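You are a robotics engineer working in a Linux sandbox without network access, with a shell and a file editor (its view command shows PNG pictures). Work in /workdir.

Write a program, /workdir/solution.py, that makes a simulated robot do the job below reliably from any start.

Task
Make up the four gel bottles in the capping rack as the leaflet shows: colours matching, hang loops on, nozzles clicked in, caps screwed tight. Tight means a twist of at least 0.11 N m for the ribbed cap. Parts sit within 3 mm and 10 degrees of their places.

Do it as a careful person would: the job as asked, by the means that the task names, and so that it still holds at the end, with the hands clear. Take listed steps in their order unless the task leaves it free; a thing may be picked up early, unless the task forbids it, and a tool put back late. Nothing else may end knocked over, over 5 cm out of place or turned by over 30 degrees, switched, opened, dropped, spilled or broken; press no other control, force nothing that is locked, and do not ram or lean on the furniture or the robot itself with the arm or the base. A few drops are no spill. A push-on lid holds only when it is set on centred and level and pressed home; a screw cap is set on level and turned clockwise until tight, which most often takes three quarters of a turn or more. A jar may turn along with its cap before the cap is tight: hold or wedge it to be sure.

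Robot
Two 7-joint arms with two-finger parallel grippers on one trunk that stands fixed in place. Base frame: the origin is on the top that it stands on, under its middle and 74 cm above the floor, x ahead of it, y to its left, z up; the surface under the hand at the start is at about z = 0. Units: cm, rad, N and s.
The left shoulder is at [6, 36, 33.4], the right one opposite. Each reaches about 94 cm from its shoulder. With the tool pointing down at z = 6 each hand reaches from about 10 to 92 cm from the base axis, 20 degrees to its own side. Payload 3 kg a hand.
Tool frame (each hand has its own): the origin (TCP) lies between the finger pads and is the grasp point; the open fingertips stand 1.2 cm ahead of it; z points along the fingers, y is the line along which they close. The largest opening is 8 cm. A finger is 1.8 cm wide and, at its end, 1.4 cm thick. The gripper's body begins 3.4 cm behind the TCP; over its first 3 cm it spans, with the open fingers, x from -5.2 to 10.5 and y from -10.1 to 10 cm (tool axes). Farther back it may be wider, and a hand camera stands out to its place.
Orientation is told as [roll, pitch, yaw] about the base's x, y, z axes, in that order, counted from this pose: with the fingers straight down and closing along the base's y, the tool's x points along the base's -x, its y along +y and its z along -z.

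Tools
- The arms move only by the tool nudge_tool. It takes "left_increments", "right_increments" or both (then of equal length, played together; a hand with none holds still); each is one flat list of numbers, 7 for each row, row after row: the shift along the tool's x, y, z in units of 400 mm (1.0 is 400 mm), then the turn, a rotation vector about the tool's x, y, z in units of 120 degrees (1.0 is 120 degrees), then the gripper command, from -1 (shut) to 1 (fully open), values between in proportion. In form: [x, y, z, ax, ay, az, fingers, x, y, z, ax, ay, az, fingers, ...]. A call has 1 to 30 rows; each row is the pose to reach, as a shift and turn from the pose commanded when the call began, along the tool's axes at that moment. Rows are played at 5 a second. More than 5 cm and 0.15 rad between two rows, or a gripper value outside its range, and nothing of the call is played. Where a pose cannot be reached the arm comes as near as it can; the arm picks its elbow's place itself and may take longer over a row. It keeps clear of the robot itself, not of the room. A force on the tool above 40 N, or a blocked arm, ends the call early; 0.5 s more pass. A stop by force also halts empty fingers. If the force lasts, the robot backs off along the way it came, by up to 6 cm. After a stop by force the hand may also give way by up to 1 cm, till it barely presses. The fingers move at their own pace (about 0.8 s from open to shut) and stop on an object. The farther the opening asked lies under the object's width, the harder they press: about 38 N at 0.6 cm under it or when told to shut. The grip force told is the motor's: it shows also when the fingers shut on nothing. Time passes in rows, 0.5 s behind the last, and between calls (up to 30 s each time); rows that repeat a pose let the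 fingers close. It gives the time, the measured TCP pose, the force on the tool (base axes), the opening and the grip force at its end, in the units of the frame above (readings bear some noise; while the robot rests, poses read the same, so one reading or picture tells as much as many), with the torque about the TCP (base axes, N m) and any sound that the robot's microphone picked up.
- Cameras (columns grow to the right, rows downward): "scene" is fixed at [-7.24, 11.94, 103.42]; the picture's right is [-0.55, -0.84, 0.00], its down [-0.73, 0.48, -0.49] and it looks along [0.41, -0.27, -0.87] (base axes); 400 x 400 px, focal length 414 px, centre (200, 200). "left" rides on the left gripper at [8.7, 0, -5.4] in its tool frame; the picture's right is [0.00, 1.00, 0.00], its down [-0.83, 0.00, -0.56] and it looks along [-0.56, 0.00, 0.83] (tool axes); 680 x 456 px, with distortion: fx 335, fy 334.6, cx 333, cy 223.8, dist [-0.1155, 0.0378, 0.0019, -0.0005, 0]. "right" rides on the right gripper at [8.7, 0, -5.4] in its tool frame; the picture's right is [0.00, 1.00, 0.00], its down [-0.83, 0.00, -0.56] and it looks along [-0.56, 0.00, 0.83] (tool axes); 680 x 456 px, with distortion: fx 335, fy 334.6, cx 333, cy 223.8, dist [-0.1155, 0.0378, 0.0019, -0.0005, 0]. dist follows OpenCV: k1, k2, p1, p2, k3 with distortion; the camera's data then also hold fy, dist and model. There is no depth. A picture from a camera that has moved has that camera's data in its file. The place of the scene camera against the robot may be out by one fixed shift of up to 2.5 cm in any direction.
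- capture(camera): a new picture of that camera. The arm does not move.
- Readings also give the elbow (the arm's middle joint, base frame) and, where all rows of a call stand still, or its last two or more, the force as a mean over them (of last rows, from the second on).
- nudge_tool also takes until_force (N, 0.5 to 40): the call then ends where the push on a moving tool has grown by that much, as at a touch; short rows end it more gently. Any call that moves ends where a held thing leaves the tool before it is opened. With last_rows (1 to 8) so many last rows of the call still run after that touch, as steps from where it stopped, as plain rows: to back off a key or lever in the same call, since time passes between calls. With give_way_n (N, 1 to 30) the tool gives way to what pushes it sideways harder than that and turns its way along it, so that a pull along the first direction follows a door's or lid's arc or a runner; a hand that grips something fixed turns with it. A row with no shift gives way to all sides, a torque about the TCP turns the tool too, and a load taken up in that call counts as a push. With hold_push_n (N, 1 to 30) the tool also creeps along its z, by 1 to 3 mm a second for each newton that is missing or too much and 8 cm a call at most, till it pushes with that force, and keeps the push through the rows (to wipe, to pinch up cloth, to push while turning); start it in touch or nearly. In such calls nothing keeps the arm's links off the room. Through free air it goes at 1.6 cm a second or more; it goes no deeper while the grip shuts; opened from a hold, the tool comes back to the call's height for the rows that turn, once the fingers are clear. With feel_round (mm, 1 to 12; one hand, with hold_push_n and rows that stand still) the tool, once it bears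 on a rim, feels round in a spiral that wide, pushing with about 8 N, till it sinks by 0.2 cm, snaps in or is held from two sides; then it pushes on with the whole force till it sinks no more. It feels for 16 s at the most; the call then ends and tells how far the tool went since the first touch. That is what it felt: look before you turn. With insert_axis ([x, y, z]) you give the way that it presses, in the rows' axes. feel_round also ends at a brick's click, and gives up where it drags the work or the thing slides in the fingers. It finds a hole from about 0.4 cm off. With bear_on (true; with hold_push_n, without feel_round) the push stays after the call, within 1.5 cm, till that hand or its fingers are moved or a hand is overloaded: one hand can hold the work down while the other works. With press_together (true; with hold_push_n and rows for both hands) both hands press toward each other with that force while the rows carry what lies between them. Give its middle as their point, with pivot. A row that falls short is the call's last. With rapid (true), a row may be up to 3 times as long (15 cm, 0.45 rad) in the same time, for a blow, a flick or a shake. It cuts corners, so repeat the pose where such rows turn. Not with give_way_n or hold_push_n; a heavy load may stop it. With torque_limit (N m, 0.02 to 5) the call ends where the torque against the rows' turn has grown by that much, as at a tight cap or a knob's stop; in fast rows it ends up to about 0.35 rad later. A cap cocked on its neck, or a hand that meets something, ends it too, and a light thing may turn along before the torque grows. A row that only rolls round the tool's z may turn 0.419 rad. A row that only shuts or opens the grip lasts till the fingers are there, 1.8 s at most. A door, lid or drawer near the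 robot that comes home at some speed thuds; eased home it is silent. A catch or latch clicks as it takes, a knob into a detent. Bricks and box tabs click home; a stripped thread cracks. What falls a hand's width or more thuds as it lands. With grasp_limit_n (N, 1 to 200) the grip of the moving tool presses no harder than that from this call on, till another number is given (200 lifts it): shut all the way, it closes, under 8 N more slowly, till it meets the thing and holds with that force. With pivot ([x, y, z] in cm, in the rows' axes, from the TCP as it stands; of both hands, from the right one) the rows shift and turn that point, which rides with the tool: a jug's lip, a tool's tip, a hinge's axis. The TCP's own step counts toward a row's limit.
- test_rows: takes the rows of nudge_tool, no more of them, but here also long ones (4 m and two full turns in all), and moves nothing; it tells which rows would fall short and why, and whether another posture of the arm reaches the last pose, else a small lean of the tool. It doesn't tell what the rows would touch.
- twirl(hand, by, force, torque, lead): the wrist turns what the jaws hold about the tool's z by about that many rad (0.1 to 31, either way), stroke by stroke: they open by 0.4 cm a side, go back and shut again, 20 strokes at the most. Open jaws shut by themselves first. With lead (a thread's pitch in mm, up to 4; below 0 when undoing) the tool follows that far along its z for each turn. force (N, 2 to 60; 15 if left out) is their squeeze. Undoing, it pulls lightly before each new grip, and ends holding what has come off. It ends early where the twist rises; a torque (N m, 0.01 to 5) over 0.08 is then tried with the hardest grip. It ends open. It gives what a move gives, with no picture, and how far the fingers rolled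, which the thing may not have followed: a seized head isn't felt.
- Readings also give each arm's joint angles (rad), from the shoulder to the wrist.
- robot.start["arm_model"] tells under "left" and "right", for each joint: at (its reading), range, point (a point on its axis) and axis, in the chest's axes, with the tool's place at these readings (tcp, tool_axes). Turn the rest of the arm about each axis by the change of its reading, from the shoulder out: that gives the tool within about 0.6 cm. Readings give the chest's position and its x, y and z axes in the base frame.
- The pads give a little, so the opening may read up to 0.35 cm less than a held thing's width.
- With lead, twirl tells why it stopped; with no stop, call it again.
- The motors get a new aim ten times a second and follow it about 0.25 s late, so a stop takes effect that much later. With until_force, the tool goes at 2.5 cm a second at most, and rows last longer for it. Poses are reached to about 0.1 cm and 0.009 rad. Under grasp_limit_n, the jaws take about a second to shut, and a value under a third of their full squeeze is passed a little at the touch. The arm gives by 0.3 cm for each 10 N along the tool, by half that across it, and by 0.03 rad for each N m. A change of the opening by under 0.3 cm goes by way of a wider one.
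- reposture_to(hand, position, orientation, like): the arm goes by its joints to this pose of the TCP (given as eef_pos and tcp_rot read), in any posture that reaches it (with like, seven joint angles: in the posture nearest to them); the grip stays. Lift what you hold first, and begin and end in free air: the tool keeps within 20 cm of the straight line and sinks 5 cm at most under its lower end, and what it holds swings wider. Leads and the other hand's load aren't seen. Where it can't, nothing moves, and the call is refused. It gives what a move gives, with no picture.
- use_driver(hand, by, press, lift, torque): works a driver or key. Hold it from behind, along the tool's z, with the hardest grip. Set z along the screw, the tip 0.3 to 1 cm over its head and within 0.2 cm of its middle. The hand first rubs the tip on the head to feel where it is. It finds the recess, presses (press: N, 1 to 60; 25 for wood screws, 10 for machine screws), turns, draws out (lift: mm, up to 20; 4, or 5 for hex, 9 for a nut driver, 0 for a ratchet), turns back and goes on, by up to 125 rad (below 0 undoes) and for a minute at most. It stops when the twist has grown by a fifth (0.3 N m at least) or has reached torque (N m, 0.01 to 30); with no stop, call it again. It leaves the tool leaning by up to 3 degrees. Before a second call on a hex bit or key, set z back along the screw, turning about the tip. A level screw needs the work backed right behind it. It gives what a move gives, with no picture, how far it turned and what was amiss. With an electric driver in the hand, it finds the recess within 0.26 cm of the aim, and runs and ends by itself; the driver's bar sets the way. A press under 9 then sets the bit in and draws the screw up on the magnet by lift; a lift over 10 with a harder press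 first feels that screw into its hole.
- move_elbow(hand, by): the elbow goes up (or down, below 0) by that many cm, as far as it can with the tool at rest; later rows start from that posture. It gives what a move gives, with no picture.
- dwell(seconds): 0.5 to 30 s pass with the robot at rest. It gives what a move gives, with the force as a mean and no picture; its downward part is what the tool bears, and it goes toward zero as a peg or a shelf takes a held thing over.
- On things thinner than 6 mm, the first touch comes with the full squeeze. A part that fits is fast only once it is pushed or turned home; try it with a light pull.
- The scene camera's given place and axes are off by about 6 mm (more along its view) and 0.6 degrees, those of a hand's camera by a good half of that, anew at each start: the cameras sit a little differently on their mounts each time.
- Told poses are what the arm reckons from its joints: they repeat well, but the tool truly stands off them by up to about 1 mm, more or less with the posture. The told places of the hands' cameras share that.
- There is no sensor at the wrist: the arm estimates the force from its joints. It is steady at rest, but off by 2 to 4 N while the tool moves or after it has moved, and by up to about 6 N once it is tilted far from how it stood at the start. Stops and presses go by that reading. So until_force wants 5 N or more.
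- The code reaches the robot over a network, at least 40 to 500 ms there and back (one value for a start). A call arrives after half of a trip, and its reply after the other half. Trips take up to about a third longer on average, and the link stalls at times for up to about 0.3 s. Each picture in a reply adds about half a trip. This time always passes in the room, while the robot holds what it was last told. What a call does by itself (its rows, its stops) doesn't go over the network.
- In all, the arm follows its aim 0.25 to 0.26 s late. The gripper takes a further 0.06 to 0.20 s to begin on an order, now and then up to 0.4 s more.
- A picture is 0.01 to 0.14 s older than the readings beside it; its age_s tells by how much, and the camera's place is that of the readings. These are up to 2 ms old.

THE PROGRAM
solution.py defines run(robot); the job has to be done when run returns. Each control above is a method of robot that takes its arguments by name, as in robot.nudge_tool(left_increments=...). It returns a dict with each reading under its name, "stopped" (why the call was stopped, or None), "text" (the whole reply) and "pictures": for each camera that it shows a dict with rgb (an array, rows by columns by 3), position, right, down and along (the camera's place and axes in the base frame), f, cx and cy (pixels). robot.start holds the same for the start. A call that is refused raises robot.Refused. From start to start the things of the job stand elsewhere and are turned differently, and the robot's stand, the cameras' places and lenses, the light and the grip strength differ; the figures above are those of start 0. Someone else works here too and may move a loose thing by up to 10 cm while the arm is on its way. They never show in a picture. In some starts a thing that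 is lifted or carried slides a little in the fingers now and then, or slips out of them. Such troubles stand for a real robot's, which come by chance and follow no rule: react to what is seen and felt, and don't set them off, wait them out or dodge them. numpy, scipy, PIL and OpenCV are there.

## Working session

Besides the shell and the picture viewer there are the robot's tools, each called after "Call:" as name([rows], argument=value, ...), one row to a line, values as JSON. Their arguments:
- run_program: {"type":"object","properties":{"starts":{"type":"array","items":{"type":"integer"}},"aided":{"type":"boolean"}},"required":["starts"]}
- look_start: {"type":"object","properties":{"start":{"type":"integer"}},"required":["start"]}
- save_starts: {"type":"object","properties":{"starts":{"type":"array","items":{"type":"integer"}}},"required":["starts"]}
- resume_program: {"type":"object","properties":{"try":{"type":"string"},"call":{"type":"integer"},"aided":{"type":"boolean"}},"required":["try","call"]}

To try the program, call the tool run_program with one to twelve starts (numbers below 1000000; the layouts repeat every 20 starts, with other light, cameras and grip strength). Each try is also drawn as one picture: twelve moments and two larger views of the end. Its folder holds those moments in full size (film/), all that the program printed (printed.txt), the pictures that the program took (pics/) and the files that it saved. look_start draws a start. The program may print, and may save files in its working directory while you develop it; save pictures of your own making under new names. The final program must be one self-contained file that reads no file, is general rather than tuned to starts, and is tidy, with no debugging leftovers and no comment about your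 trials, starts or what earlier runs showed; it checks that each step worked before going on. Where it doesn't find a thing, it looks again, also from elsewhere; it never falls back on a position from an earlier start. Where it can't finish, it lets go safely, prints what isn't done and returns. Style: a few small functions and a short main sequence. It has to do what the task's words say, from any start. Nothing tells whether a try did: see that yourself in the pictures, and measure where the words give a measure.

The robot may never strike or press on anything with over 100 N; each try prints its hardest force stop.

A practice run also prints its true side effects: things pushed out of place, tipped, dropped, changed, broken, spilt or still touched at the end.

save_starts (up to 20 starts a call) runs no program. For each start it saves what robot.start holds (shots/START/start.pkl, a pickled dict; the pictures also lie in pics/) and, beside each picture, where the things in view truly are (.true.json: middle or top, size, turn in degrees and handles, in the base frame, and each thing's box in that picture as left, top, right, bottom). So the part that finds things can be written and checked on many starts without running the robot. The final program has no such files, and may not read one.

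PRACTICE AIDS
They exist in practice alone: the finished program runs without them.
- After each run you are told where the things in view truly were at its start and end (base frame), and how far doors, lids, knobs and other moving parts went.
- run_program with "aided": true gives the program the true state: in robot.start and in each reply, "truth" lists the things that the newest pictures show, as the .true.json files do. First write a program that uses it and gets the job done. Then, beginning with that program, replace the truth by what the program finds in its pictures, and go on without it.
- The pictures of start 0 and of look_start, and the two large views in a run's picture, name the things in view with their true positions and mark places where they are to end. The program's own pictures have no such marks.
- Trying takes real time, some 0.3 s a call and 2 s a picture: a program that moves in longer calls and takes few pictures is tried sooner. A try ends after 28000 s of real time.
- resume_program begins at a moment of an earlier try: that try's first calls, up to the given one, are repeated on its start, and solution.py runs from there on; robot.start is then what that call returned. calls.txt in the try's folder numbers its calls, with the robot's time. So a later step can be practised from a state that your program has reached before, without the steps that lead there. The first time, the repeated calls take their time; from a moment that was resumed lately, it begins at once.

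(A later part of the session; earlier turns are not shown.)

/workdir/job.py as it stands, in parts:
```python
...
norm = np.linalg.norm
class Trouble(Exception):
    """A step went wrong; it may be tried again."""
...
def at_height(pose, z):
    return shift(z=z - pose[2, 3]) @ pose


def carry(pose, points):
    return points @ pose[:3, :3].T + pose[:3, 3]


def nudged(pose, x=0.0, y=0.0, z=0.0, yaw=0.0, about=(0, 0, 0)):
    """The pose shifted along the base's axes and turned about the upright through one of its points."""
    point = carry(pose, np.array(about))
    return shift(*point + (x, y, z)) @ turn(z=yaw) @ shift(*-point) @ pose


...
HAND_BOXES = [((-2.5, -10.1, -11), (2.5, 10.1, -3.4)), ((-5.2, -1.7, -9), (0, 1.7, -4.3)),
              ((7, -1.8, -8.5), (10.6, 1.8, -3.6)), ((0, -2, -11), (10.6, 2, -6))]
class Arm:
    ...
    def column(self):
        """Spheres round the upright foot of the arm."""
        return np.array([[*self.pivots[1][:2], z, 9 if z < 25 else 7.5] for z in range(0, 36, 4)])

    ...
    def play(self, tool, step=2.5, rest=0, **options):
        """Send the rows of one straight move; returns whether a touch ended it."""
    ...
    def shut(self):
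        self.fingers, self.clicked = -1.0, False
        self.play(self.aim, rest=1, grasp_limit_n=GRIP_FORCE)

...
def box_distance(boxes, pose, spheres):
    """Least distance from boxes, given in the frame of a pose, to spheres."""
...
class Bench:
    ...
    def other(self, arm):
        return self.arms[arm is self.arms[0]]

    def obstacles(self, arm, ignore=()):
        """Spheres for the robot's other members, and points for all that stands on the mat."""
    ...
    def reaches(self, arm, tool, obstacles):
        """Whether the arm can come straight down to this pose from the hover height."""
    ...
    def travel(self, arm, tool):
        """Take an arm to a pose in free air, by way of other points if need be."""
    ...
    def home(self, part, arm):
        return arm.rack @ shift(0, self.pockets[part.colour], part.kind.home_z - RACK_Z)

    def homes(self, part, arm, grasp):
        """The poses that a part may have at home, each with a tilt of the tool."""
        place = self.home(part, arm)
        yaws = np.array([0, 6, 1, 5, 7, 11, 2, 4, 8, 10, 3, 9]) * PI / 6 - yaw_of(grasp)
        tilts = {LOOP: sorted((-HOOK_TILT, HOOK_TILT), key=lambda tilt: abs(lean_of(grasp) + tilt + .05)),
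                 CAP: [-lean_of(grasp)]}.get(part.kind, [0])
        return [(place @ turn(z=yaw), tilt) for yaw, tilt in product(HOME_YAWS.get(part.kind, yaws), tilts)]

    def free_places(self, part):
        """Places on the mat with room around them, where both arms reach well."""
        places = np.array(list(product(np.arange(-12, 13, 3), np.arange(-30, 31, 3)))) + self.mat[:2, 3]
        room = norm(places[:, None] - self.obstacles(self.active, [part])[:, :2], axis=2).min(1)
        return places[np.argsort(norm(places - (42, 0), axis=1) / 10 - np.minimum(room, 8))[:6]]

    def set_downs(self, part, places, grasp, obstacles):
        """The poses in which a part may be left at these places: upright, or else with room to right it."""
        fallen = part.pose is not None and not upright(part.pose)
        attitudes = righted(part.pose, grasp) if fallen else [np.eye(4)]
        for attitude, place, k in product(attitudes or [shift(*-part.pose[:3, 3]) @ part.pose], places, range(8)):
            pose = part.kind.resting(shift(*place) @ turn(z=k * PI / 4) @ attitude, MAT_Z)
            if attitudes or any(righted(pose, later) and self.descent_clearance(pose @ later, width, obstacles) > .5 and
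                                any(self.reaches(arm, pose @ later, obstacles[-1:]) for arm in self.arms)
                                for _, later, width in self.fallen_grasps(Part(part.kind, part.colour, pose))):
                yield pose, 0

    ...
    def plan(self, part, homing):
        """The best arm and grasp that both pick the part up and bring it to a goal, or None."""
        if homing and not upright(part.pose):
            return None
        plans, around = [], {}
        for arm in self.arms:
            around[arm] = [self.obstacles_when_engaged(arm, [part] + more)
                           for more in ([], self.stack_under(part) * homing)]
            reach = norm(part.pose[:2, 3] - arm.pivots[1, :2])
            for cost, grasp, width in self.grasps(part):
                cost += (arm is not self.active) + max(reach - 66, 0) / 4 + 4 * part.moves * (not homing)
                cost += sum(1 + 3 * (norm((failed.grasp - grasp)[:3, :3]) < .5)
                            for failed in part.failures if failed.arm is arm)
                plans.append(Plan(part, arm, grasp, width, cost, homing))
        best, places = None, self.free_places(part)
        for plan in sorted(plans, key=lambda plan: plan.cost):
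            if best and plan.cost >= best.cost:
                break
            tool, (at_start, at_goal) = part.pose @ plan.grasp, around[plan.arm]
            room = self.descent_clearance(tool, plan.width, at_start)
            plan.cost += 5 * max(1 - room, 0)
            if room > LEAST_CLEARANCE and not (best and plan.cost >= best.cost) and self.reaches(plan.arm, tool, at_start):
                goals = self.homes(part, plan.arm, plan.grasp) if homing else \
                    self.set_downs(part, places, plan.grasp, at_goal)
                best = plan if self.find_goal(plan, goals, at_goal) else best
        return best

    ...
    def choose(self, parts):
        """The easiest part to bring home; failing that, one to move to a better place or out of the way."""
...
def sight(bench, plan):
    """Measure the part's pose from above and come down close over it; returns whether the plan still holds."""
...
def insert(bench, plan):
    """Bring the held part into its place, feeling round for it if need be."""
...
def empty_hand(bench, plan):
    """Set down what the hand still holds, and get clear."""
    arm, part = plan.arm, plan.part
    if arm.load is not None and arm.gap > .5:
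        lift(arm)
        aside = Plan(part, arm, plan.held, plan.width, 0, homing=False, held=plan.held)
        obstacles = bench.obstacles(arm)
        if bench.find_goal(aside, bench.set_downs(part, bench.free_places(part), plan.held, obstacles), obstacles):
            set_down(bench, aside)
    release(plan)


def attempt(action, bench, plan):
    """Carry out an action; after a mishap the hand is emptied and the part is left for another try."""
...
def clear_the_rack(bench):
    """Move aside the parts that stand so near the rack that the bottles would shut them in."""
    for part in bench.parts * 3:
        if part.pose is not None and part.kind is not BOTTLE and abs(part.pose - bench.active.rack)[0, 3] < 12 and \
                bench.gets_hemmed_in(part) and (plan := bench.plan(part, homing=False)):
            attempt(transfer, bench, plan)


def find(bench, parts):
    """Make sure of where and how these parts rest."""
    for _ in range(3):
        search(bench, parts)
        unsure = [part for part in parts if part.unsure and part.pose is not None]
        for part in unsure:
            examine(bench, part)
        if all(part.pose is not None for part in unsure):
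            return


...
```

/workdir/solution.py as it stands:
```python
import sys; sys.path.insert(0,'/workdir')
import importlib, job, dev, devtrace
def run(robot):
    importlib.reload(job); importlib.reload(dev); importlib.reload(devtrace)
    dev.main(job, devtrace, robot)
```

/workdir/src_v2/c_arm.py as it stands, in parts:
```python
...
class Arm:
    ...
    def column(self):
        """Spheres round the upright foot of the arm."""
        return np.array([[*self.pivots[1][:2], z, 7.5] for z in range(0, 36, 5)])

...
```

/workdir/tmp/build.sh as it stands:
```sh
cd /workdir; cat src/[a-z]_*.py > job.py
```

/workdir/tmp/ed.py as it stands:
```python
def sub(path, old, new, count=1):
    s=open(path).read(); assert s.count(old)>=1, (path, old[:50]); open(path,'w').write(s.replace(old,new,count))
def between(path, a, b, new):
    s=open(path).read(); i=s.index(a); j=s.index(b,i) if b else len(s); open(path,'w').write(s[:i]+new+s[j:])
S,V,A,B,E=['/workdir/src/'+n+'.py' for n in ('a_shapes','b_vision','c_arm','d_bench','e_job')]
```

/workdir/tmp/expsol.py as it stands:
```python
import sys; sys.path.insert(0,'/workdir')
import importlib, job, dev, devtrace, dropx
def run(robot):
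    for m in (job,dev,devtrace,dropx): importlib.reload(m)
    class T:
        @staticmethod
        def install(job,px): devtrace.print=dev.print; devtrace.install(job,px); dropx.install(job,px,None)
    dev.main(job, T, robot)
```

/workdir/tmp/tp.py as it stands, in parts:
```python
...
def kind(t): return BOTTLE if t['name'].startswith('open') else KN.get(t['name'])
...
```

```bash
cd /workdir/tmp; python3 - <<'EOF'
from ed import *
sub(A,"""z, 9 if z < 25 else 7.5] for z in range(0, 36, 4)])""","""z, 7.5] for z in range(0, 36, 5)])""")
sub(B,"""            plan.cost += 5 * max(1 - room, 0)
""","""            plan.cost += 5 * max(1 - room, 0) + 6 * (box_distance(HAND_BOXES, tool, self.other(plan.arm).column()) < 2.6)
""")
EOF
cd ..; sh tmp/build.sh; cd tmp; (python3 tp.py 2 4 9 | cut -c1-200) & (python3 tp.py 11 13 19 | cut -c1-200); wait; cp expsol.py ../solution.py; nproc
```

```text
2 10.2 70 [14] LLRL(10.0,43d) LLLL(4.0,17d) LLRR' RRL'L 
4 9.9 70 [16] LLLL(4.3,9d) LLLL(4.9,0d) RRRR RLL(5.3,-17d)L(4.8,9d) 
9 20.0 71 [16] R'RRL LLLL(6.2,0d) LLRR' RRL(6.6,-17d)L(5.7,9d) 
11 16.1 80 [15] RLR(4.6,17d)R(15.0,43d) LLLL(4.1,17d) RRR(4.3,17d)R(5.8,26d) RLLL(10.4,43d) 
13 10.0 75 [16] LLR'R LLLL<green cap>L RRRL LLLL' 
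19 17.0 74 [15] LR'(7.1,-17d)R(8.6,34d)L(10.7,34d) LLLL(5.4,26d) RRRL(10.0,43d) RRRL' 
2
```

Call:
run_program(starts=[0,7,16,3], aided=true)

```text
start 0: the program ran to its end; ended at 643 s after 365 calls; force stops 0; side effects: none; picture: runs/029_start0/film.png
truly, at the start (base frame, cm): open mint bottle middle [40.9, 8.4, 4.0], turned -59.0 degrees; hang loop middle [30.7, -34.1, 1.6], turned 0.0 degrees; open lemon bottle middle [20.0, 22.3, 4.0], turned 7.0 degrees; hang loop middle [37.2, -34.1, 1.6], turned 0.0 degrees; open rose bottle middle [36.4, 30.1, 4.0], turned 171.0 degrees; hang loop middle [36.2, -27.1, 1.6], turned 0.0 degrees; open lavender bottle middle [38.3, 25.1, 4.0], turned 96.0 degrees; hang loop middle [29.7, -27.1, 1.6], turned 0.0 degrees; dropper nozzle middle [40.8, -12.0, 1.6], turned -146.0 degrees; ribbed cap middle [21.3, -29.1, 2.1], turned 98.0 degrees; dropper nozzle middle [46.1, 19.4, 1.6], turned -102.0 degrees; ribbed cap middle [44.8, 1.2, 2.1], turned -178.0 degrees; dropper nozzle middle [19.2, -17.3, 1.6], turned -85.0 degrees; ribbed cap middle [26.9, -40.0, 2.1], turned 45.0 degrees; dropper nozzle middle [45.8, 4.8, 1.6], turned 60.0 degrees; ribbed cap middle [47.2, -3.2, 2.1], turned 69.0 degrees
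truly, at the end (base frame, cm): open mint bottle middle [40.9, 8.4, 4.0], turned -59.0 degrees; hang loop middle [30.7, -34.1, 1.6], turned 0.0 degrees; open lemon bottle middle [20.0, 22.3, 4.0], turned 7.0 degrees; open rose bottle middle [36.4, 30.1, 4.0], turned 171.0 degrees; open lavender bottle middle [38.3, 25.1, 4.0], turned 96.0 degrees; hang loop middle [29.7, -27.1, 1.6], turned 0.0 degrees; dropper nozzle middle [43.0, -9.0, 1.3], turned 95.0 degrees; ribbed cap middle [21.3, -29.1, 2.1], turned 98.0 degrees; dropper nozzle middle [46.1, 19.3, 1.6], turned -101.0 degrees; ribbed cap middle [47.9, -18.6, 2.1], turned 110.0 degrees; dropper nozzle middle [44.3, 17.3, 1.3], turned 103.0 degrees; ribbed cap middle [26.9, -40.0, 2.1], turned 45.0 degrees; dropper nozzle middle [45.8, 4.8, 1.6], turned 60.0 degrees; ribbed cap middle [47.2, -3.2, 2.1], turned 69.0 degrees; black work mat middle [35.9, -6.6, 1.0], turned -90.0 degrees; capping rack middle [30.4, -6.6, 1.9], turned -90.0 degrees
   hollow -0.80
   hollow 0.58
   hollow -0.89
   hollow -0.66
yellow cap: laid ([48.6, -18.0, 1.8], 89) seen zz -0 ->  ([47.4, -17.2, 1.8], 89) seen zz -0 ->  ([46.7, -17.9, 1.8], 89) seen zz 0 ->  ([47.9, -18.6, 2.1], 0) seen zz 1
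green nozzle: laid ([42.6, -13.1, 1.3], 90) seen zz 0 ->  ([43.0, -9.5, 1.3], 90) seen zz 0 ->  ([43.0, -9.1, 1.3], 90) seen zz 0 ->  ([43.0, -9.5, 1.3], 90) seen zz 0 ->  ([43.0, -9.5, 1.3], 90) seen zz 0 ->  ([43.0, -9.5, 1.3], 90) seen zz 0 ->  ([43.0, -9.0, 1.3], 90)
trouble yellow nozzle the right arm has no clear way to [45.  17.5 15. ]
pink nozzle: laid ([44.3, 17.3, 1.3], 90) seen zz 0 -> yellow nozzle ([46.1, 19.3, 1.6], 0) seen zz 0 -> yellow nozzle ([46.1, 19.3, 1.6], 0) seen zz 0 -> yellow nozzle ([46.1, 19.3, 1.6], 0) seen zz 0 -> yellow nozzle ([46.1, 19.3, 1.6], 0) seen zz 0 -> yellow nozzle ([46.1, 19.3, 1.6], 0) seen zz 0 -> yellow nozzle ([46.1, 19.3, 1.6], 0)

start 7: the program ran to its end; ended at 573 s after 292 calls; force stops 0; side effects: none; picture: runs/029_start7/film.png
truly, at the start (base frame, cm): open mint bottle middle [45.1, 4.0, 4.0], turned 110.0 degrees; hang loop middle [30.7, -24.1, 1.6], turned 0.0 degrees; open lemon bottle middle [34.4, 40.1, 4.0], turned -27.0 degrees; hang loop middle [37.2, -24.1, 1.6], turned 0.0 degrees; open rose bottle middle [19.3, 8.6, 4.0], turned 139.0 degrees; hang loop middle [36.2, -17.1, 1.6], turned 0.0 degrees; open lavender bottle middle [21.7, 22.2, 4.0], turned -139.0 degrees; hang loop middle [29.7, -17.1, 1.6], turned 0.0 degrees; dropper nozzle middle [37.4, 7.6, 1.6], turned -79.0 degrees; ribbed cap middle [50.9, 4.0, 2.1], turned 64.0 degrees; dropper nozzle middle [28.5, 31.7, 1.6], turned 156.0 degrees; ribbed cap middle [50.0, -5.8, 2.1], turned 131.0 degrees; dropper nozzle middle [45.1, 9.1, 1.6], turned -127.0 degrees; ribbed cap middle [33.8, -33.6, 2.1], turned -142.0 degrees; ribbed cap middle [43.5, 16.0, 2.1], turned -60.0 degrees; bottling leaflet middle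 [64.6, 5.0, 13.3], turned -90.0 degrees
truly, at the end (base frame, cm): open mint bottle middle [45.1, 4.0, 4.0], turned 110.0 degrees; hang loop middle [30.7, -24.1, 1.6], turned 0.0 degrees; open lemon bottle middle [34.4, 40.1, 4.0], turned -27.0 degrees; hang loop middle [37.2, -24.1, 1.6], turned 0.0 degrees; open rose bottle middle [19.3, 8.6, 4.0], turned 139.0 degrees; hang loop middle [36.2, -17.1, 1.6], turned 0.0 degrees; open lavender bottle middle [21.7, 22.2, 4.0], turned -139.0 degrees; hang loop middle [29.7, -17.1, 1.6], turned 0.0 degrees; dropper nozzle middle [45.0, -14.4, 1.6], turned -58.0 degrees; dropper nozzle middle [42.0, 24.5, 1.6], turned 24.0 degrees; ribbed cap middle [42.1, -5.6, 2.1], turned -72.0 degrees; dropper nozzle middle [48.0, -23.5, 1.6], turned 38.0 degrees; ribbed cap middle [33.8, -33.6, 2.1], turned -142.0 degrees; ribbed cap middle [43.5, 16.0, 2.1], turned -60.0 degrees; black work mat middle [35.9, 3.4, 1.0], turned -90.0 degrees; bottling leaflet middle [64.6, 5.0, 13.3], turned -90.0 degrees
   hollow 0.80
   hollow 0.30
   hollow 0.45
   hollow -0.62
yellow cap: laid ([41.4, -4.9, 1.8], 89) seen zz 0 ->  ([41.9, -6.9, 1.8], 89) seen zz -0 ->  ([43.0, -6.6, 1.8], 89) seen zz -0 ->  ([42.1, -5.6, 2.1], 0) seen zz 1
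green nozzle: laid ([48.7, -13.7, 1.3], 90) seen zz 0 ->  ([45.0, -14.4, 1.6], 0) seen zz 1
yellow nozzle: laid ([39.9, 24.5, 1.3], 90) seen zz 0 ->  ([42.0, 24.5, 1.6], 0) seen zz 1
pink nozzle: laid ([48.7, -23.1, 1.3], 90) seen zz 0 ->  ([48.0, -23.5, 1.6], 0) seen zz 1

start 16: the program ran to its end; ended at 612 s after 283 calls; force stops 0; side effects: none; picture: runs/029_start16/film.png
truly, at the start (base frame, cm): open mint bottle middle [29.9, 15.3, 4.0], turned -35.0 degrees; open lemon bottle middle [41.7, 25.1, 4.0], turned 106.0 degrees; hang loop middle [37.2, -34.1, 1.6], turned 0.0 degrees; open rose bottle middle [46.3, 16.3, 4.0], turned 105.0 degrees; hang loop middle [36.2, -27.1, 1.6], turned 0.0 degrees; open lavender bottle middle [23.3, 25.2, 4.0], turned 15.0 degrees; ribbed cap middle [48.8, -10.5, 2.1], turned 73.0 degrees; dropper nozzle middle [43.6, -3.3, 1.6], turned 127.0 degrees; ribbed cap middle [23.6, 5.7, 2.1], turned -89.0 degrees; dropper nozzle middle [42.5, -19.9, 1.6], turned 177.0 degrees; ribbed cap middle [24.7, -40.4, 2.1], turned 48.0 degrees; dropper nozzle middle [41.5, -11.7, 1.6], turned 64.0 degrees; ribbed cap middle [47.9, -4.1, 2.1], turned -80.0 degrees; bottling leaflet middle [63.9, -6.6, 13.3], turned -90.0 degrees; black work mat middle [35.9, -6.6, 1.0], turned -90.0 degrees; capping rack middle [30.4, -6.6, 1.9], turned -90.0 degrees
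truly, at the end (base frame, cm): open mint bottle middle [29.9, 15.3, 4.0], turned -35.0 degrees; hang loop middle [30.7, -34.1, 1.6], turned 0.0 degrees; open lemon bottle middle [41.7, 25.1, 4.0], turned 106.0 degrees; hang loop middle [37.2, -34.1, 1.6], turned 0.0 degrees; open rose bottle middle [46.3, 16.3, 4.0], turned 105.0 degrees; hang loop middle [36.2, -27.1, 1.6], turned 0.0 degrees; open lavender bottle middle [23.3, 25.2, 4.0], turned 15.0 degrees; hang loop middle [29.7, -27.1, 1.6], turned 0.0 degrees; dropper nozzle middle [21.4, 15.7, 1.6], turned 86.0 degrees; ribbed cap middle [47.1, -15.6, 2.1], turned 70.0 degrees; dropper nozzle middle [48.0, -27.5, 1.6], turned 3.0 degrees; ribbed cap middle [42.0, 5.6, 2.1], turned -89.0 degrees; dropper nozzle middle [39.0, -3.5, 1.6], turned 168.0 degrees; ribbed cap middle [24.7, -40.4, 2.1], turned 48.0 degrees; dropper nozzle middle [41.5, -11.7, 1.6], turned 64.0 degrees; ribbed cap middle [47.9, -4.1, 2.1], turned -80.0 degrees
   hollow -0.77
   hollow 0.94
   hollow -0.61
yellow cap: laid ([42.3, 6.3, 1.8], 89) seen zz -0 ->  ([43.2, 6.3, 1.8], 89) seen zz -0 ->  ([42.0, 5.6, 2.1], 0) seen zz 1
trouble green nozzle the right arm has no clear way to [48.   2.5 15. ]
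yellow nozzle: laid ([39.2, -1.3, 1.3], 90) seen zz 0 ->  ([47.1, -27.1, 1.3], 90) seen zz 0 ->  ([48.0, -27.5, 1.6], 0) seen zz 1
pink nozzle: laid ([38.2, -1.7, 1.3], 90) seen zz 0 ->  ([40.0, -0.2, 1.3], 90) seen zz 0 ->  ([39.0, -3.5, 1.6], 0) seen zz 1

start 3: the program ran to its end; ended at 702 s after 335 calls; force stops 0; side effects: none; picture: runs/029_start3/film.png
truly, at the start (base frame, cm): open mint bottle middle [37.1, 28.3, 4.0], turned -122.0 degrees; hang loop middle [30.7, -24.1, 1.6], turned 0.0 degrees; open lemon bottle middle [48.3, 9.9, 4.0], turned 141.0 degrees; hang loop middle [37.2, -24.1, 1.6], turned 0.0 degrees; open rose bottle middle [48.4, 23.6, 4.0], turned -142.0 degrees; hang loop middle [36.2, -17.1, 1.6], turned 0.0 degrees; open lavender bottle middle [22.5, 24.0, 4.0], turned -48.0 degrees; hang loop middle [29.7, -17.1, 1.6], turned 0.0 degrees; dropper nozzle middle [45.4, 35.8, 1.6], turned 50.0 degrees; ribbed cap middle [43.6, -16.5, 2.1], turned -46.0 degrees; dropper nozzle middle [39.8, 32.9, 1.6], turned 154.0 degrees; ribbed cap middle [49.4, -25.9, 2.1], turned -80.0 degrees; dropper nozzle middle [36.6, 6.8, 1.6], turned -7.0 degrees; ribbed cap middle [32.8, -33.7, 2.1], turned 69.0 degrees; dropper nozzle middle [19.6, 18.6, 1.6], turned 20.0 degrees; ribbed cap middle [20.7, -20.8, 2.1], turned -144.0 degrees
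truly, at the end (base frame, cm): open mint bottle middle [37.1, 28.3, 4.0], turned -122.0 degrees; hang loop middle [30.7, -24.1, 1.6], turned 0.0 degrees; open lemon bottle middle [48.3, 9.9, 4.0], turned 141.0 degrees; hang loop middle [37.2, -24.1, 1.6], turned 0.0 degrees; hang loop middle [36.2, -17.1, 1.6], turned 0.0 degrees; open lavender bottle middle [22.5, 24.0, 4.0], turned -48.0 degrees; hang loop middle [29.7, -17.1, 1.6], turned 0.0 degrees; dropper nozzle middle [48.1, -26.6, 1.6], turned -159.0 degrees; ribbed cap middle [42.0, -2.5, 2.1], turned 55.0 degrees; dropper nozzle middle [44.9, 3.5, 1.6], turned -100.0 degrees; ribbed cap middle [44.9, -11.6, 2.1], turned 166.0 degrees; dropper nozzle middle [39.2, 3.4, 1.6], turned 5.0 degrees; ribbed cap middle [32.8, -33.7, 2.1], turned 69.0 degrees; dropper nozzle middle [19.6, 18.6, 1.6], turned 20.0 degrees; ribbed cap middle [20.7, -20.8, 2.1], turned -144.0 degrees; black work mat middle [35.9, 3.4, 1.0], turned -90.0 degrees
   hollow 0.29
   hollow -0.60
   hollow -0.86
   hollow -0.62
green cap: laid ([41.9, -1.7, 1.8], 89) seen zz 0 ->  ([42.5, -3.8, 1.8], 89) seen zz 0 ->  ([42.5, -3.8, 1.8], 89) seen zz 0 ->  ([42.0, -2.5, 2.1], 0) seen zz 1
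   hollow -0.62
   hollow -0.69
yellow cap: laid ([45.7, -11.3, 1.8], 89) seen zz 0 ->  ([44.9, -11.6, 2.1], 0) seen zz 1
green nozzle: laid ([48.5, -19.8, 1.3], 90) seen zz 0 ->  ([48.1, -26.6, 1.6], 0) seen zz 1
yellow nozzle: laid ([44.7, 4.3, 1.3], 90) seen zz 0 ->  ([44.9, 3.5, 1.6], 0) seen zz 1
pink nozzle: laid ([42.6, 16.2, 1.3], 90) seen zz 0 ->  ([39.2, 3.4, 1.6], 0) seen zz 1
```

```bash
cd /workdir; for s in 0 7 16 3; do echo "== $s"; grep -E "^(choose|sight|examine|Trouble|update|refine.*XXX|trouble|.*laid)" runs/029_start$s/log.txt | awk '/choose|laid|trouble|Trouble/{f=1} f' | sed -E 's/ \([0-9.]+s\)//; s/true //; s/  +/ /g' | cut -c1-150 | head -$([ $s = 0 ] && echo 75 || echo 24); done
```

```text
== 0
choose: === yellow cap right cost 13.2 lean 17 homing False tilt 0.00
sight: yellow cap True
update: yellow cap [ 46.64 -15.99 1.78] yaw -57.0 zz 0.000 | [47.4, -17.2, 1.8] yaw 24.0 tilt 89
examine: yellow cap [ 46.8 -15.93 1.78] yaw -64.8 zz -0.000 axis [ 0.43 -0.91 -0. ] | [47.4, -17.2, 1.8] yaw 24.0 tilt 89
choose: === yellow cap right cost 17.2 lean 17 homing False tilt 0.00
sight: yellow cap True
update: yellow cap [ 45.55 -17.11 1.78] yaw -35.0 zz 0.000 | [46.7, -17.9, 1.8] yaw -110.0 tilt 89
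examine: yellow cap [ 48.06 -18.44 1.78] yaw 161.1 zz 0.000 axis [-0.95 0.32 0. ] | [46.7, -17.9, 1.8] yaw -110.0 tilt 89
choose: === yellow cap left cost 11.6 lean -17 homing False tilt 0.00
sight: yellow cap True
update: yellow cap [ 48.13 -18.64 0.6 ] yaw 0.0 zz 1.000 | [47.9, -18.6, 2.1] yaw 110.0 tilt 0
examine: yellow cap [ 47.91 -18.67 0.6 ] yaw -0.0 zz 1.000 axis [0. 0. 1.] | [47.9, -18.6, 2.1] yaw 110.0 tilt 0
yellow cap: laid ([48.6, -18.0, 1.8], 89) seen zz -0 -> ([47.4, -17.2, 1.8], 89) seen zz -0 -> ([46.7, -17.9, 1.8], 89) seen zz 0 -> ([47.9, -18.6, 2.
update: yellow cap [ 47.13 -19.22 1.78] yaw 45.0 zz 0.000 | [47.9, -18.6, 2.1] yaw 110.0 tilt 0
sight: green nozzle True
update: green nozzle [ 43.35 -13.99 1.35] yaw 135.0 zz 0.000 | [42.6, -13.1, 1.3] yaw -134.0 tilt 90
examine: green nozzle [ 43.28 -13.87 1.35] yaw 135.6 zz 0.000 axis [-0.71 0.7 0. ] | [42.6, -13.1, 1.3] yaw -134.0 tilt 90
choose: === green nozzle left cost 13.0 lean 0 homing False tilt 0.00
update: yellow cap [ 47.6 -18.66 0.6 ] yaw 0.0 zz 1.000 | [47.9, -18.6, 2.1] yaw 110.0 tilt 0
sight: green nozzle True
update: green nozzle [41.98 -9.42 1.35] yaw 2.0 zz 0.000 | [43.0, -9.5, 1.3] yaw 90.0 tilt 90
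examine: green nozzle [42.09 -9.55 1.35] yaw 0.7 zz 0.000 axis [1. 0.01 0. ] | [43.0, -9.5, 1.3] yaw 90.0 tilt 90
choose: === green nozzle left cost 16.0 lean 0 homing False tilt 0.00
sight: green nozzle True
update: green nozzle [41.98 -9.31 1.35] yaw 20.1 zz 0.000 | [43.0, -9.1, 1.3] yaw 91.0 tilt 90
examine: green nozzle [42.08 -9.14 1.35] yaw 1.8 zz 0.000 axis [1. 0.03 0. ] | [43.0, -9.1, 1.3] yaw 91.0 tilt 90
choose: === green nozzle left cost 20.0 lean 0 homing False tilt 0.00
sight: green nozzle True
update: green nozzle [42.01 -9.38 1.35] yaw 2.0 zz 0.000 | [43.0, -9.5, 1.3] yaw 92.0 tilt 90
examine: green nozzle [42.06 -9.49 1.35] yaw 2.5 zz 0.000 axis [1. 0.04 0. ] | [43.0, -9.5, 1.3] yaw 92.0 tilt 90
choose: === green nozzle left cost 24.0 lean -0 homing False tilt 0.00
sight: green nozzle True
update: green nozzle [42.01 -9.49 1.35] yaw 10.0 zz 0.000 | [43.0, -9.5, 1.3] yaw 93.0 tilt 90
examine: green nozzle [42.07 -9.54 1.35] yaw 3.9 zz 0.000 axis [1. 0.07 0. ] | [43.0, -9.5, 1.3] yaw 93.0 tilt 90
choose: === green nozzle left cost 28.0 lean 0 homing False tilt 0.00
sight: green nozzle True
update: green nozzle [41.99 -9.54 1.35] yaw 14.0 zz 0.000 | [43.0, -9.5, 1.3] yaw 94.0 tilt 90
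examine: green nozzle [42.05 -9.53 1.35] yaw 4.7 zz 0.000 axis [1. 0.08 0. ] | [43.0, -9.5, 1.3] yaw 94.0 tilt 90
choose: === green nozzle left cost 32.0 lean -0 homing False tilt 0.00
sight: green nozzle True
green nozzle: laid ([42.6, -13.1, 1.3], 90) seen zz 0 -> ([43.0, -9.5, 1.3], 90) seen zz 0 -> ([43.0, -9.1, 1.3], 90) seen zz 0 -> ([43.0, -9.5, 1.3],
sight: yellow nozzle True
trouble yellow nozzle the right arm has no clear way to [45. 17.5 15. ]
update: yellow bottle [19.96 22.41 1.94] yaw 180.0 zz 0.000 | [20.0, 22.3, 4.0] yaw 7.0 tilt 0
sight: pink nozzle True
update: yellow bottle [19.7 22.53 0.6 ] yaw -4.0 zz 1.000 | [20.0, 22.3, 4.0] yaw 7.0 tilt 0
update: green nozzle [43.7 -8.52 1.35] yaw -161.1 zz 0.000 | [43.0, -9.0, 1.3] yaw 95.0 tilt 90
update: yellow nozzle [44.97 19.56 1.35] yaw 0.0 zz 0.000 | [46.1, 19.3, 1.6] yaw -101.0 tilt 0
update: pink nozzle [44.87 17.95 1.35] yaw -143.0 zz 0.000 | [44.3, 17.3, 1.3] yaw 103.0 tilt 90
examine: pink nozzle [43.32 17.02 1.35] yaw 13.4 zz 0.000 axis [0.97 0.23 0. ] | [44.3, 17.3, 1.3] yaw 103.0 tilt 90
choose: === yellow nozzle right cost 16.9 lean 0 homing False tilt 0.00
update: yellow nozzle [46.1 19.31 0.6 ] yaw 0.0 zz 1.000 | [46.1, 19.3, 1.6] yaw -101.0 tilt 0
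sight: yellow nozzle False
choose: === yellow nozzle right cost 3.7 lean 0 homing False tilt 0.00
sight: yellow nozzle False
choose: === yellow nozzle right cost 3.7 lean 0 homing False tilt 0.00
sight: yellow nozzle False
choose: === yellow nozzle right cost 3.7 lean 0 homing False tilt 0.00
sight: yellow nozzle False
choose: === yellow nozzle right cost 3.7 lean 0 homing False tilt 0.00
sight: yellow nozzle False
choose: === yellow nozzle right cost 3.7 lean 0 homing False tilt 0.00
sight: yellow nozzle False
pink nozzle: laid ([44.3, 17.3, 1.3], 90) seen zz 0 -> yellow nozzle ([46.1, 19.3, 1.6], 0) seen zz 0 -> yellow nozzle ([46.1, 19.3, 1.6], 0) seen zz 
== 7
choose: === yellow cap right cost 13.7 lean 17 homing False tilt 0.00
sight: yellow cap True
update: yellow cap [41.83 -8.44 1.78] yaw 90.0 zz 0.000 | [41.9, -6.9, 1.8] yaw -179.0 tilt 89
examine: yellow cap [41.77 -8.37 1.78] yaw 87.5 zz -0.000 axis [ 0.04 1. -0. ] | [41.9, -6.9, 1.8] yaw -179.0 tilt 89
choose: === yellow cap right cost 17.2 lean 17 homing False tilt 0.00
update: pink hang loop None
sight: yellow cap True
update: pink hang loop [ 35.23 -17.19 1.4 ] yaw 4.0 zz 1.000 | [36.2, -17.1, 1.6] yaw 0.0 tilt 0
update: yellow cap [41.86 -5.6 1.78] yaw -45.0 zz 0.000 | [43.0, -6.6, 1.8] yaw 46.0 tilt 89
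examine: yellow cap [41.94 -5.57 1.78] yaw -47.5 zz -0.000 axis [ 0.68 -0.74 -0. ] | [43.0, -6.6, 1.8] yaw 46.0 tilt 89
choose: === yellow cap right cost 10.7 lean 46 homing False tilt 0.00
sight: yellow cap True
update: yellow cap [42.16 -5.64 0.6 ] yaw 0.0 zz 1.000 | [42.1, -5.6, 2.1] yaw -72.0 tilt 0
examine: yellow cap [42.12 -5.61 0.6 ] yaw -0.0 zz 1.000 axis [0. 0. 1.] | [42.1, -5.6, 2.1] yaw -72.0 tilt 0
yellow cap: laid ([41.4, -4.9, 1.8], 89) seen zz 0 -> ([41.9, -6.9, 1.8], 89) seen zz -0 -> ([43.0, -6.6, 1.8], 89) seen zz -0 -> ([42.1, -5.6, 2.1], 
sight: green nozzle True
update: green nozzle [ 49.31 -13.11 1.35] yaw -135.0 zz 0.000 | [48.7, -13.7, 1.3] yaw -43.0 tilt 90
examine: green nozzle [ 49.38 -13.12 1.35] yaw -133.4 zz 0.000 axis [-0.69 -0.73 0. ] | [48.7, -13.7, 1.3] yaw -43.0 tilt 90
choose: === green nozzle left cost 3.4 lean 46 homing False tilt 0.00
sight: green nozzle True
update: green nozzle [ 44.92 -14.48 0.6 ] yaw 0.0 zz 1.000 | [45.0, -14.4, 1.6] yaw -58.0 tilt 0
examine: green nozzle [ 45.03 -14.48 0.6 ] yaw 0.0 zz 1.000 axis [0. 0. 1.] | [45.0, -14.4, 1.6] yaw -58.0 tilt 0
green nozzle: laid ([48.7, -13.7, 1.3], 90) seen zz 0 -> ([45.0, -14.4, 1.6], 0) seen zz 1
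sight: yellow nozzle True
== 16
choose: === yellow cap right cost 13.0 lean 0 homing False tilt 0.00
update: purple cap None
sight: yellow cap True
update: yellow cap [44.43 6.85 1.78] yaw -151.0 zz 0.000 | [43.2, 6.3, 1.8] yaw -58.0 tilt 89
update: purple cap [47.93 -4.16 0.6 ] yaw 0.0 zz 1.000 | [47.9, -4.1, 2.1] yaw -80.0 tilt 0
examine: yellow cap [44.44 7.1 1.78] yaw -147.0 zz -0.000 axis [-0.84 -0.55 -0. ] | [43.2, 6.3, 1.8] yaw -58.0 tilt 89
choose: === yellow cap left cost 10.9 lean 46 homing False tilt 0.00
sight: yellow cap True
update: yellow cap [42.01 5.56 0.6 ] yaw 0.0 zz 1.000 | [42.0, 5.6, 2.1] yaw -89.0 tilt 0
examine: yellow cap [42.05 5.58 0.6 ] yaw 0.0 zz 1.000 axis [0. 0. 1.] | [42.0, 5.6, 2.1] yaw -89.0 tilt 0
yellow cap: laid ([42.3, 6.3, 1.8], 89) seen zz -0 -> ([43.2, 6.3, 1.8], 89) seen zz -0 -> ([42.0, 5.6, 2.1], 0) seen zz 1
sight: green nozzle True
trouble green nozzle the right arm has no clear way to [48. 2.5 15. ]
update: green nozzle [22.28 15.04 1.35] yaw 145.0 zz 0.000 | [21.4, 15.7, 1.6] yaw 86.0 tilt 0
sight: yellow nozzle True
update: yellow nozzle [38.54 -0.78 1.35] yaw -45.0 zz 0.000 | [39.2, -1.3, 1.3] yaw 17.0 tilt 90
examine: yellow nozzle [39.57 -2.27 1.35] yaw 107.1 zz 0.000 axis [-0.29 0.96 0. ] | [39.2, -1.3, 1.3] yaw 17.0 tilt 90
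choose: === yellow nozzle left cost 12.0 lean 0 homing False tilt 0.00
sight: yellow nozzle True
update: yellow nozzle [ 48.03 -27.66 1.35] yaw 145.0 zz 0.000 | [47.1, -27.1, 1.3] yaw 62.0 tilt 90
examine: yellow nozzle [ 48.03 -27.51 1.35] yaw 152.6 zz 0.000 axis [-0.89 0.46 0. ] | [47.1, -27.1, 1.3] yaw 62.0 tilt 90
choose: === yellow nozzle left cost 12.1 lean -24 homing False tilt 0.00
sight: yellow nozzle True
update: yellow nozzle [ 47.99 -27.51 0.6 ] yaw 0.0 zz 1.000 | [48.0, -27.5, 1.6] yaw 3.0 tilt 0
== 3
choose: === green cap left cost 12.0 lean 0 homing False tilt 0.00
sight: green cap True
update: green cap [43.06 -4.99 1.78] yaw 114.9 zz 0.000 | [42.5, -3.8, 1.8] yaw 21.0 tilt 89
examine: green cap [43.01 -5.09 1.78] yaw 110.5 zz 0.000 axis [-0.35 0.94 0. ] | [42.5, -3.8, 1.8] yaw 21.0 tilt 89
choose: === green cap left cost 16.0 lean 0 homing False tilt 0.00
sight: green cap True
update: green cap [43.2 -4.92 1.78] yaw 117.0 zz 0.000 | [42.5, -3.8, 1.8] yaw -159.0 tilt 89
examine: green cap [42.05 -2.36 1.78] yaw -70.9 zz 0.000 axis [ 0.33 -0.95 0. ] | [42.5, -3.8, 1.8] yaw -159.0 tilt 89
choose: === green cap left cost 10.7 lean 46 homing False tilt 0.00
sight: green cap True
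update: green cap [42.14 -2.34 0.6 ] yaw 0.0 zz 1.000 | [42.0, -2.5, 2.1] yaw 55.0 tilt 0
examine: green cap [42. -2.49 0.6 ] yaw -0.0 zz 1.000 axis [0. 0. 1.] | [42.0, -2.5, 2.1] yaw 55.0 tilt 0
green cap: laid ([41.9, -1.7, 1.8], 89) seen zz 0 -> ([42.5, -3.8, 1.8], 89) seen zz 0 -> ([42.5, -3.8, 1.8], 89) seen zz 0 -> ([42.0, -2.5, 2.1], 0) 
sight: yellow cap True
update: yellow cap [ 44.74 -12.16 1.78] yaw 45.0 zz 0.000 | [45.7, -11.3, 1.8] yaw 124.0 tilt 89
examine: yellow cap [ 46.95 -10.4 1.78] yaw -145.8 zz 0.000 axis [-0.83 -0.56 0. ] | [45.7, -11.3, 1.8] yaw 124.0 tilt 89
choose: === yellow cap left cost 2.7 lean 46 homing False tilt 0.00
sight: yellow cap True
update: yellow cap [ 46.05 -10.39 1.78] yaw -135.0 zz 0.000 | [44.9, -11.6, 2.1] yaw 166.0 tilt 0
examine: yellow cap [ 44.96 -11.49 0.6 ] yaw -0.0 zz 1.000 axis [0. 0. 1.] | [44.9, -11.6, 2.1] yaw 166.0 tilt 0
yellow cap: laid ([45.7, -11.3, 1.8], 89) seen zz 0 -> ([44.9, -11.6, 2.1], 0) seen zz 1
sight: green nozzle True
update: green nozzle [ 49.17 -18.95 1.35] yaw -129.0 zz 0.000 | [48.5, -19.8, 1.3] yaw 142.0 tilt 90
examine: green nozzle [ 49.15 -18.96 1.35] yaw -128.7 zz 0.000 axis [-0.63 -0.78 0. ] | [48.5, -19.8, 1.3] yaw 142.0 tilt 90
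```

```bash
cd /workdir; python3 - <<'EOF'
import sys; sys.path.insert(0,'tmp')
from ed import *
sub(B,'''    def set_downs(self, part, places, grasp, obstacles):
        """The poses in which a part may be left at these places: upright, or else with room to right it."""
''','''    def set_downs(self, plan, places, obstacles):
        """The poses in which a part may be left at these places: upright, or else with room to right it."""
        part, grasp = plan.part, plan.grasp
''')
sub(B,'''                                any(self.reaches(arm, pose @ later, obstacles[-1:]) for arm in self.arms)
''','''                                self.reaches(plan.arm, pose @ later, obstacles)
''')
sub(B,'''                goals = self.homes(part, plan.arm, plan.grasp) if homing else \\
                    self.set_downs(part, places, plan.grasp, at_goal)
''','''                goals = self.homes(part, plan.arm, plan.grasp) if homing else self.set_downs(plan, places, at_goal)
''')
sub(E,"bench.set_downs(part, bench.free_places(part), plan.held, obstacles)","bench.set_downs(aside, bench.free_places(part), obstacles)")
sub(E,'''        find(bench, parts)
        attempt(transfer, bench, bench.choose(parts))
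''','''        find(bench, parts)
        plan = bench.choose(parts)
        if not plan.part.unsure:
            attempt(transfer, bench, plan)
        if not plan.homing:
            find(bench, [plan.part])
''')
sub(E,'''            attempt(transfer, bench, plan)


def find(''','''            attempt(transfer, bench, plan)
            find(bench, [part])


def find(''')
EOF
cat tmp/slips.py | head -30; cd tmp; python3 slips.py 2>&1 | tail -20 | cut -c1-200; cd ..; grep -c "sight.*False" runs/02[2-47]*/log.txt | tr '\n' ' ' | sed 's/runs\///g; s/\/log.txt//g'
```

```text
import glob,re,sys,pickle
for f in sorted(glob.glob('/workdir/runs/'+(sys.argv[1] if len(sys.argv)>1 else '')+'*/log.txt')):
    L=open(f).read().split('\n'); last=''
    for i,l in enumerate(L):
        m=re.search(r'=== (\w+ \w+( loop)?)',l)
        if m: last=m.group(1)
        if 'STOP' in l and 'left the' in l:
            prev=[x for x in L[:i] if re.search(r'#\d+ t',x)][-1]
            g=lambda x:re.search(r'#(\d+) t([\d.]+) (\w+) \w (\[[^\]]*\])',x).groups()
            print(f.split('/')[-2],last,g(prev),'->',g(l))
020_start8 yellow nozzle ('332', '567.6', 'nudge_', '[25.6, 22.51, 2.56]') -> ('334', '570.7', 'nudge_', '[25.59, 22.52, 13.96]')
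020_start8 yellow nozzle ('348', '595.8', 'nudge_', '[25.53, 22.41, 2.48]') -> ('350', '598.7', 'nudge_', '[25.55, 22.37, 13.94]')
023_start4 yellow bottle ('53', '80.5', 'nudge_', '[22.1, -2.28, 5.52]') -> ('55', '82.6', 'nudge_', '[22.05, -2.21, 16.99]')
023_start4 pink hang loop ('130', '184.1', 'nudge_', '[35.39, -27.0, 13.0]') -> ('131', '184.9', 'repost', '[35.39, -27.03, 13.02]')
024_start18 purple nozzle ('238', '420.1', 'nudge_', '[35.52, 24.0, 13.96]') -> ('239', '424.3', 'repost', '[29.29, 2.11, 15.26]')
024_start4 pink cap ('287', '400.7', 'nudge_', '[41.98, 2.98, 14.48]') -> ('288', '401.9', 'repost', '[41.74, 2.77, 14.54]')
024_start8 green bottle ('55', '111.1', 'nudge_', '[47.86, -5.65, 5.39]') -> ('56', '113.4', 'nudge_', '[47.77, -5.71, 16.8]')
024_start8 yellow nozzle ('224', '396.6', 'nudge_', '[25.66, 22.48, 2.53]') -> ('225', '398.9', 'nudge_', '[25.58, 22.44, 13.97]')
024_start8 green nozzle ('256', '453.6', 'nudge_', '[34.21, 26.92, 13.96]') -> ('257', '457.8', 'repost', '[32.34, 10.15, 14.46]')
024_start8 green nozzle ('339', '595.0', 'nudge_', '[30.44, 3.31, 13.6]') -> ('340', '601.3', 'repost', '[42.21, 2.29, 13.58]')
026_start16 green bottle ('219', '401.6', 'nudge_', '[42.3, -0.06, 14.43]') -> ('220', '405.9', 'repost', '[36.1, 15.02, 15.33]')
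027_start11 purple cap ('298', '616.0', 'nudge_', '[42.05, -24.47, 14.38]') -> ('299', '619.9', 'repost', '[30.27, -16.38, 14.77]')
027_start18 green bottle ('52', '119.2', 'nudge_', '[43.47, 20.02, 5.41]') -> ('53', '121.5', 'nudge_', '[43.53, 19.96, 16.81]')
027_start8 green bottle ('56', '115.0', 'nudge_', '[47.81, -5.73, 16.75]') -> ('57', '116.1', 'repost', '[47.83, -5.72, 16.74]')
022_start15:0 022_start35:0 023_start3:0 023_start4:1 023_start8:2 023_start9:1 024_start11:0 024_start13:4 024_start18:1 024_start19:0 024_start2:0 024_start4:16 024_start8:0 024_start9:2 027_start11:0 027_start13:0 027_start18:1 027_start19:0 027_start2:0 027_start4:0 027_start8:0 027_start9:1 
```

```bash
cd /workdir; sh tmp/build.sh; cp dropx.py tmp/dropx_lay.py; cat > dropx.py <<'EOF'
"""Experiment: let parts fall near the end of their carry, inside the whole job."""
import numpy as np
SHARE=.5; BACK=(0,7)
def install(job,px,log):
    from job import shift,turn,nudged,at_height,norm,Trouble
    rng=np.random.default_rng(int(abs(px.start['left_eef_pos'][0])*1000)+1)
    real=job.insert; dropped=set()
    def insert(bench,plan):
        arm,part=plan.arm,plan.part
        if part not in dropped and rng.random()<SHARE:
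            dropped.add(part); part.sent=plan
            tool=at_height(plan.goal,job.HOVER_Z)@plan.held
            way=(arm.tool-tool)[:2,3]; back=min(rng.uniform(*BACK),norm(way))
            tool=nudged(tool,*way/norm(way)*back,rng.uniform(0,1))
            try: bench.travel(arm,tool)
            except Trouble: return real(bench,plan)
            gap=arm.gap; arm.fingers=(gap+.7)/4-1; arm.play(arm.aim,rest=2); arm.shut(); px.dwell(seconds=1.5)
            px.capture(camera=arm.side); ts=list(px.truth); px.capture(camera='scene'); ts+=px.truth
            known=[job.carry(p.pose,p.kind.middle) for p in bench.parts if p.pose is not None and p.kind is part.kind]
            ts=[t for t in ts if 'centre' in t and part.kind.name.split()[-1] in t['name'] and 'rack' not in t['name'] and all(norm(k-t['centre'])>.8 for k in known)]
            rel=lambda c:(np.array(c)-(*bench.home(part,arm)[:2,3],0)).round(1).tolist()
            job.print(f'DROP #{px.n} {part} {back:.0f} ->',*[(rel(t['centre']),t['tilt']) for t in ts[:1]])
            raise Trouble('forced slip')
        dropped.add(part)
        return real(bench,plan)
    job.insert=insert
    pr=job.print
    job.print=lambda *a,**k:pr(*a,**k) if 'forced' not in str(a[0]) else None
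EOF
cp tmp/expsol.py solution.py
```

```text
(no output)
```

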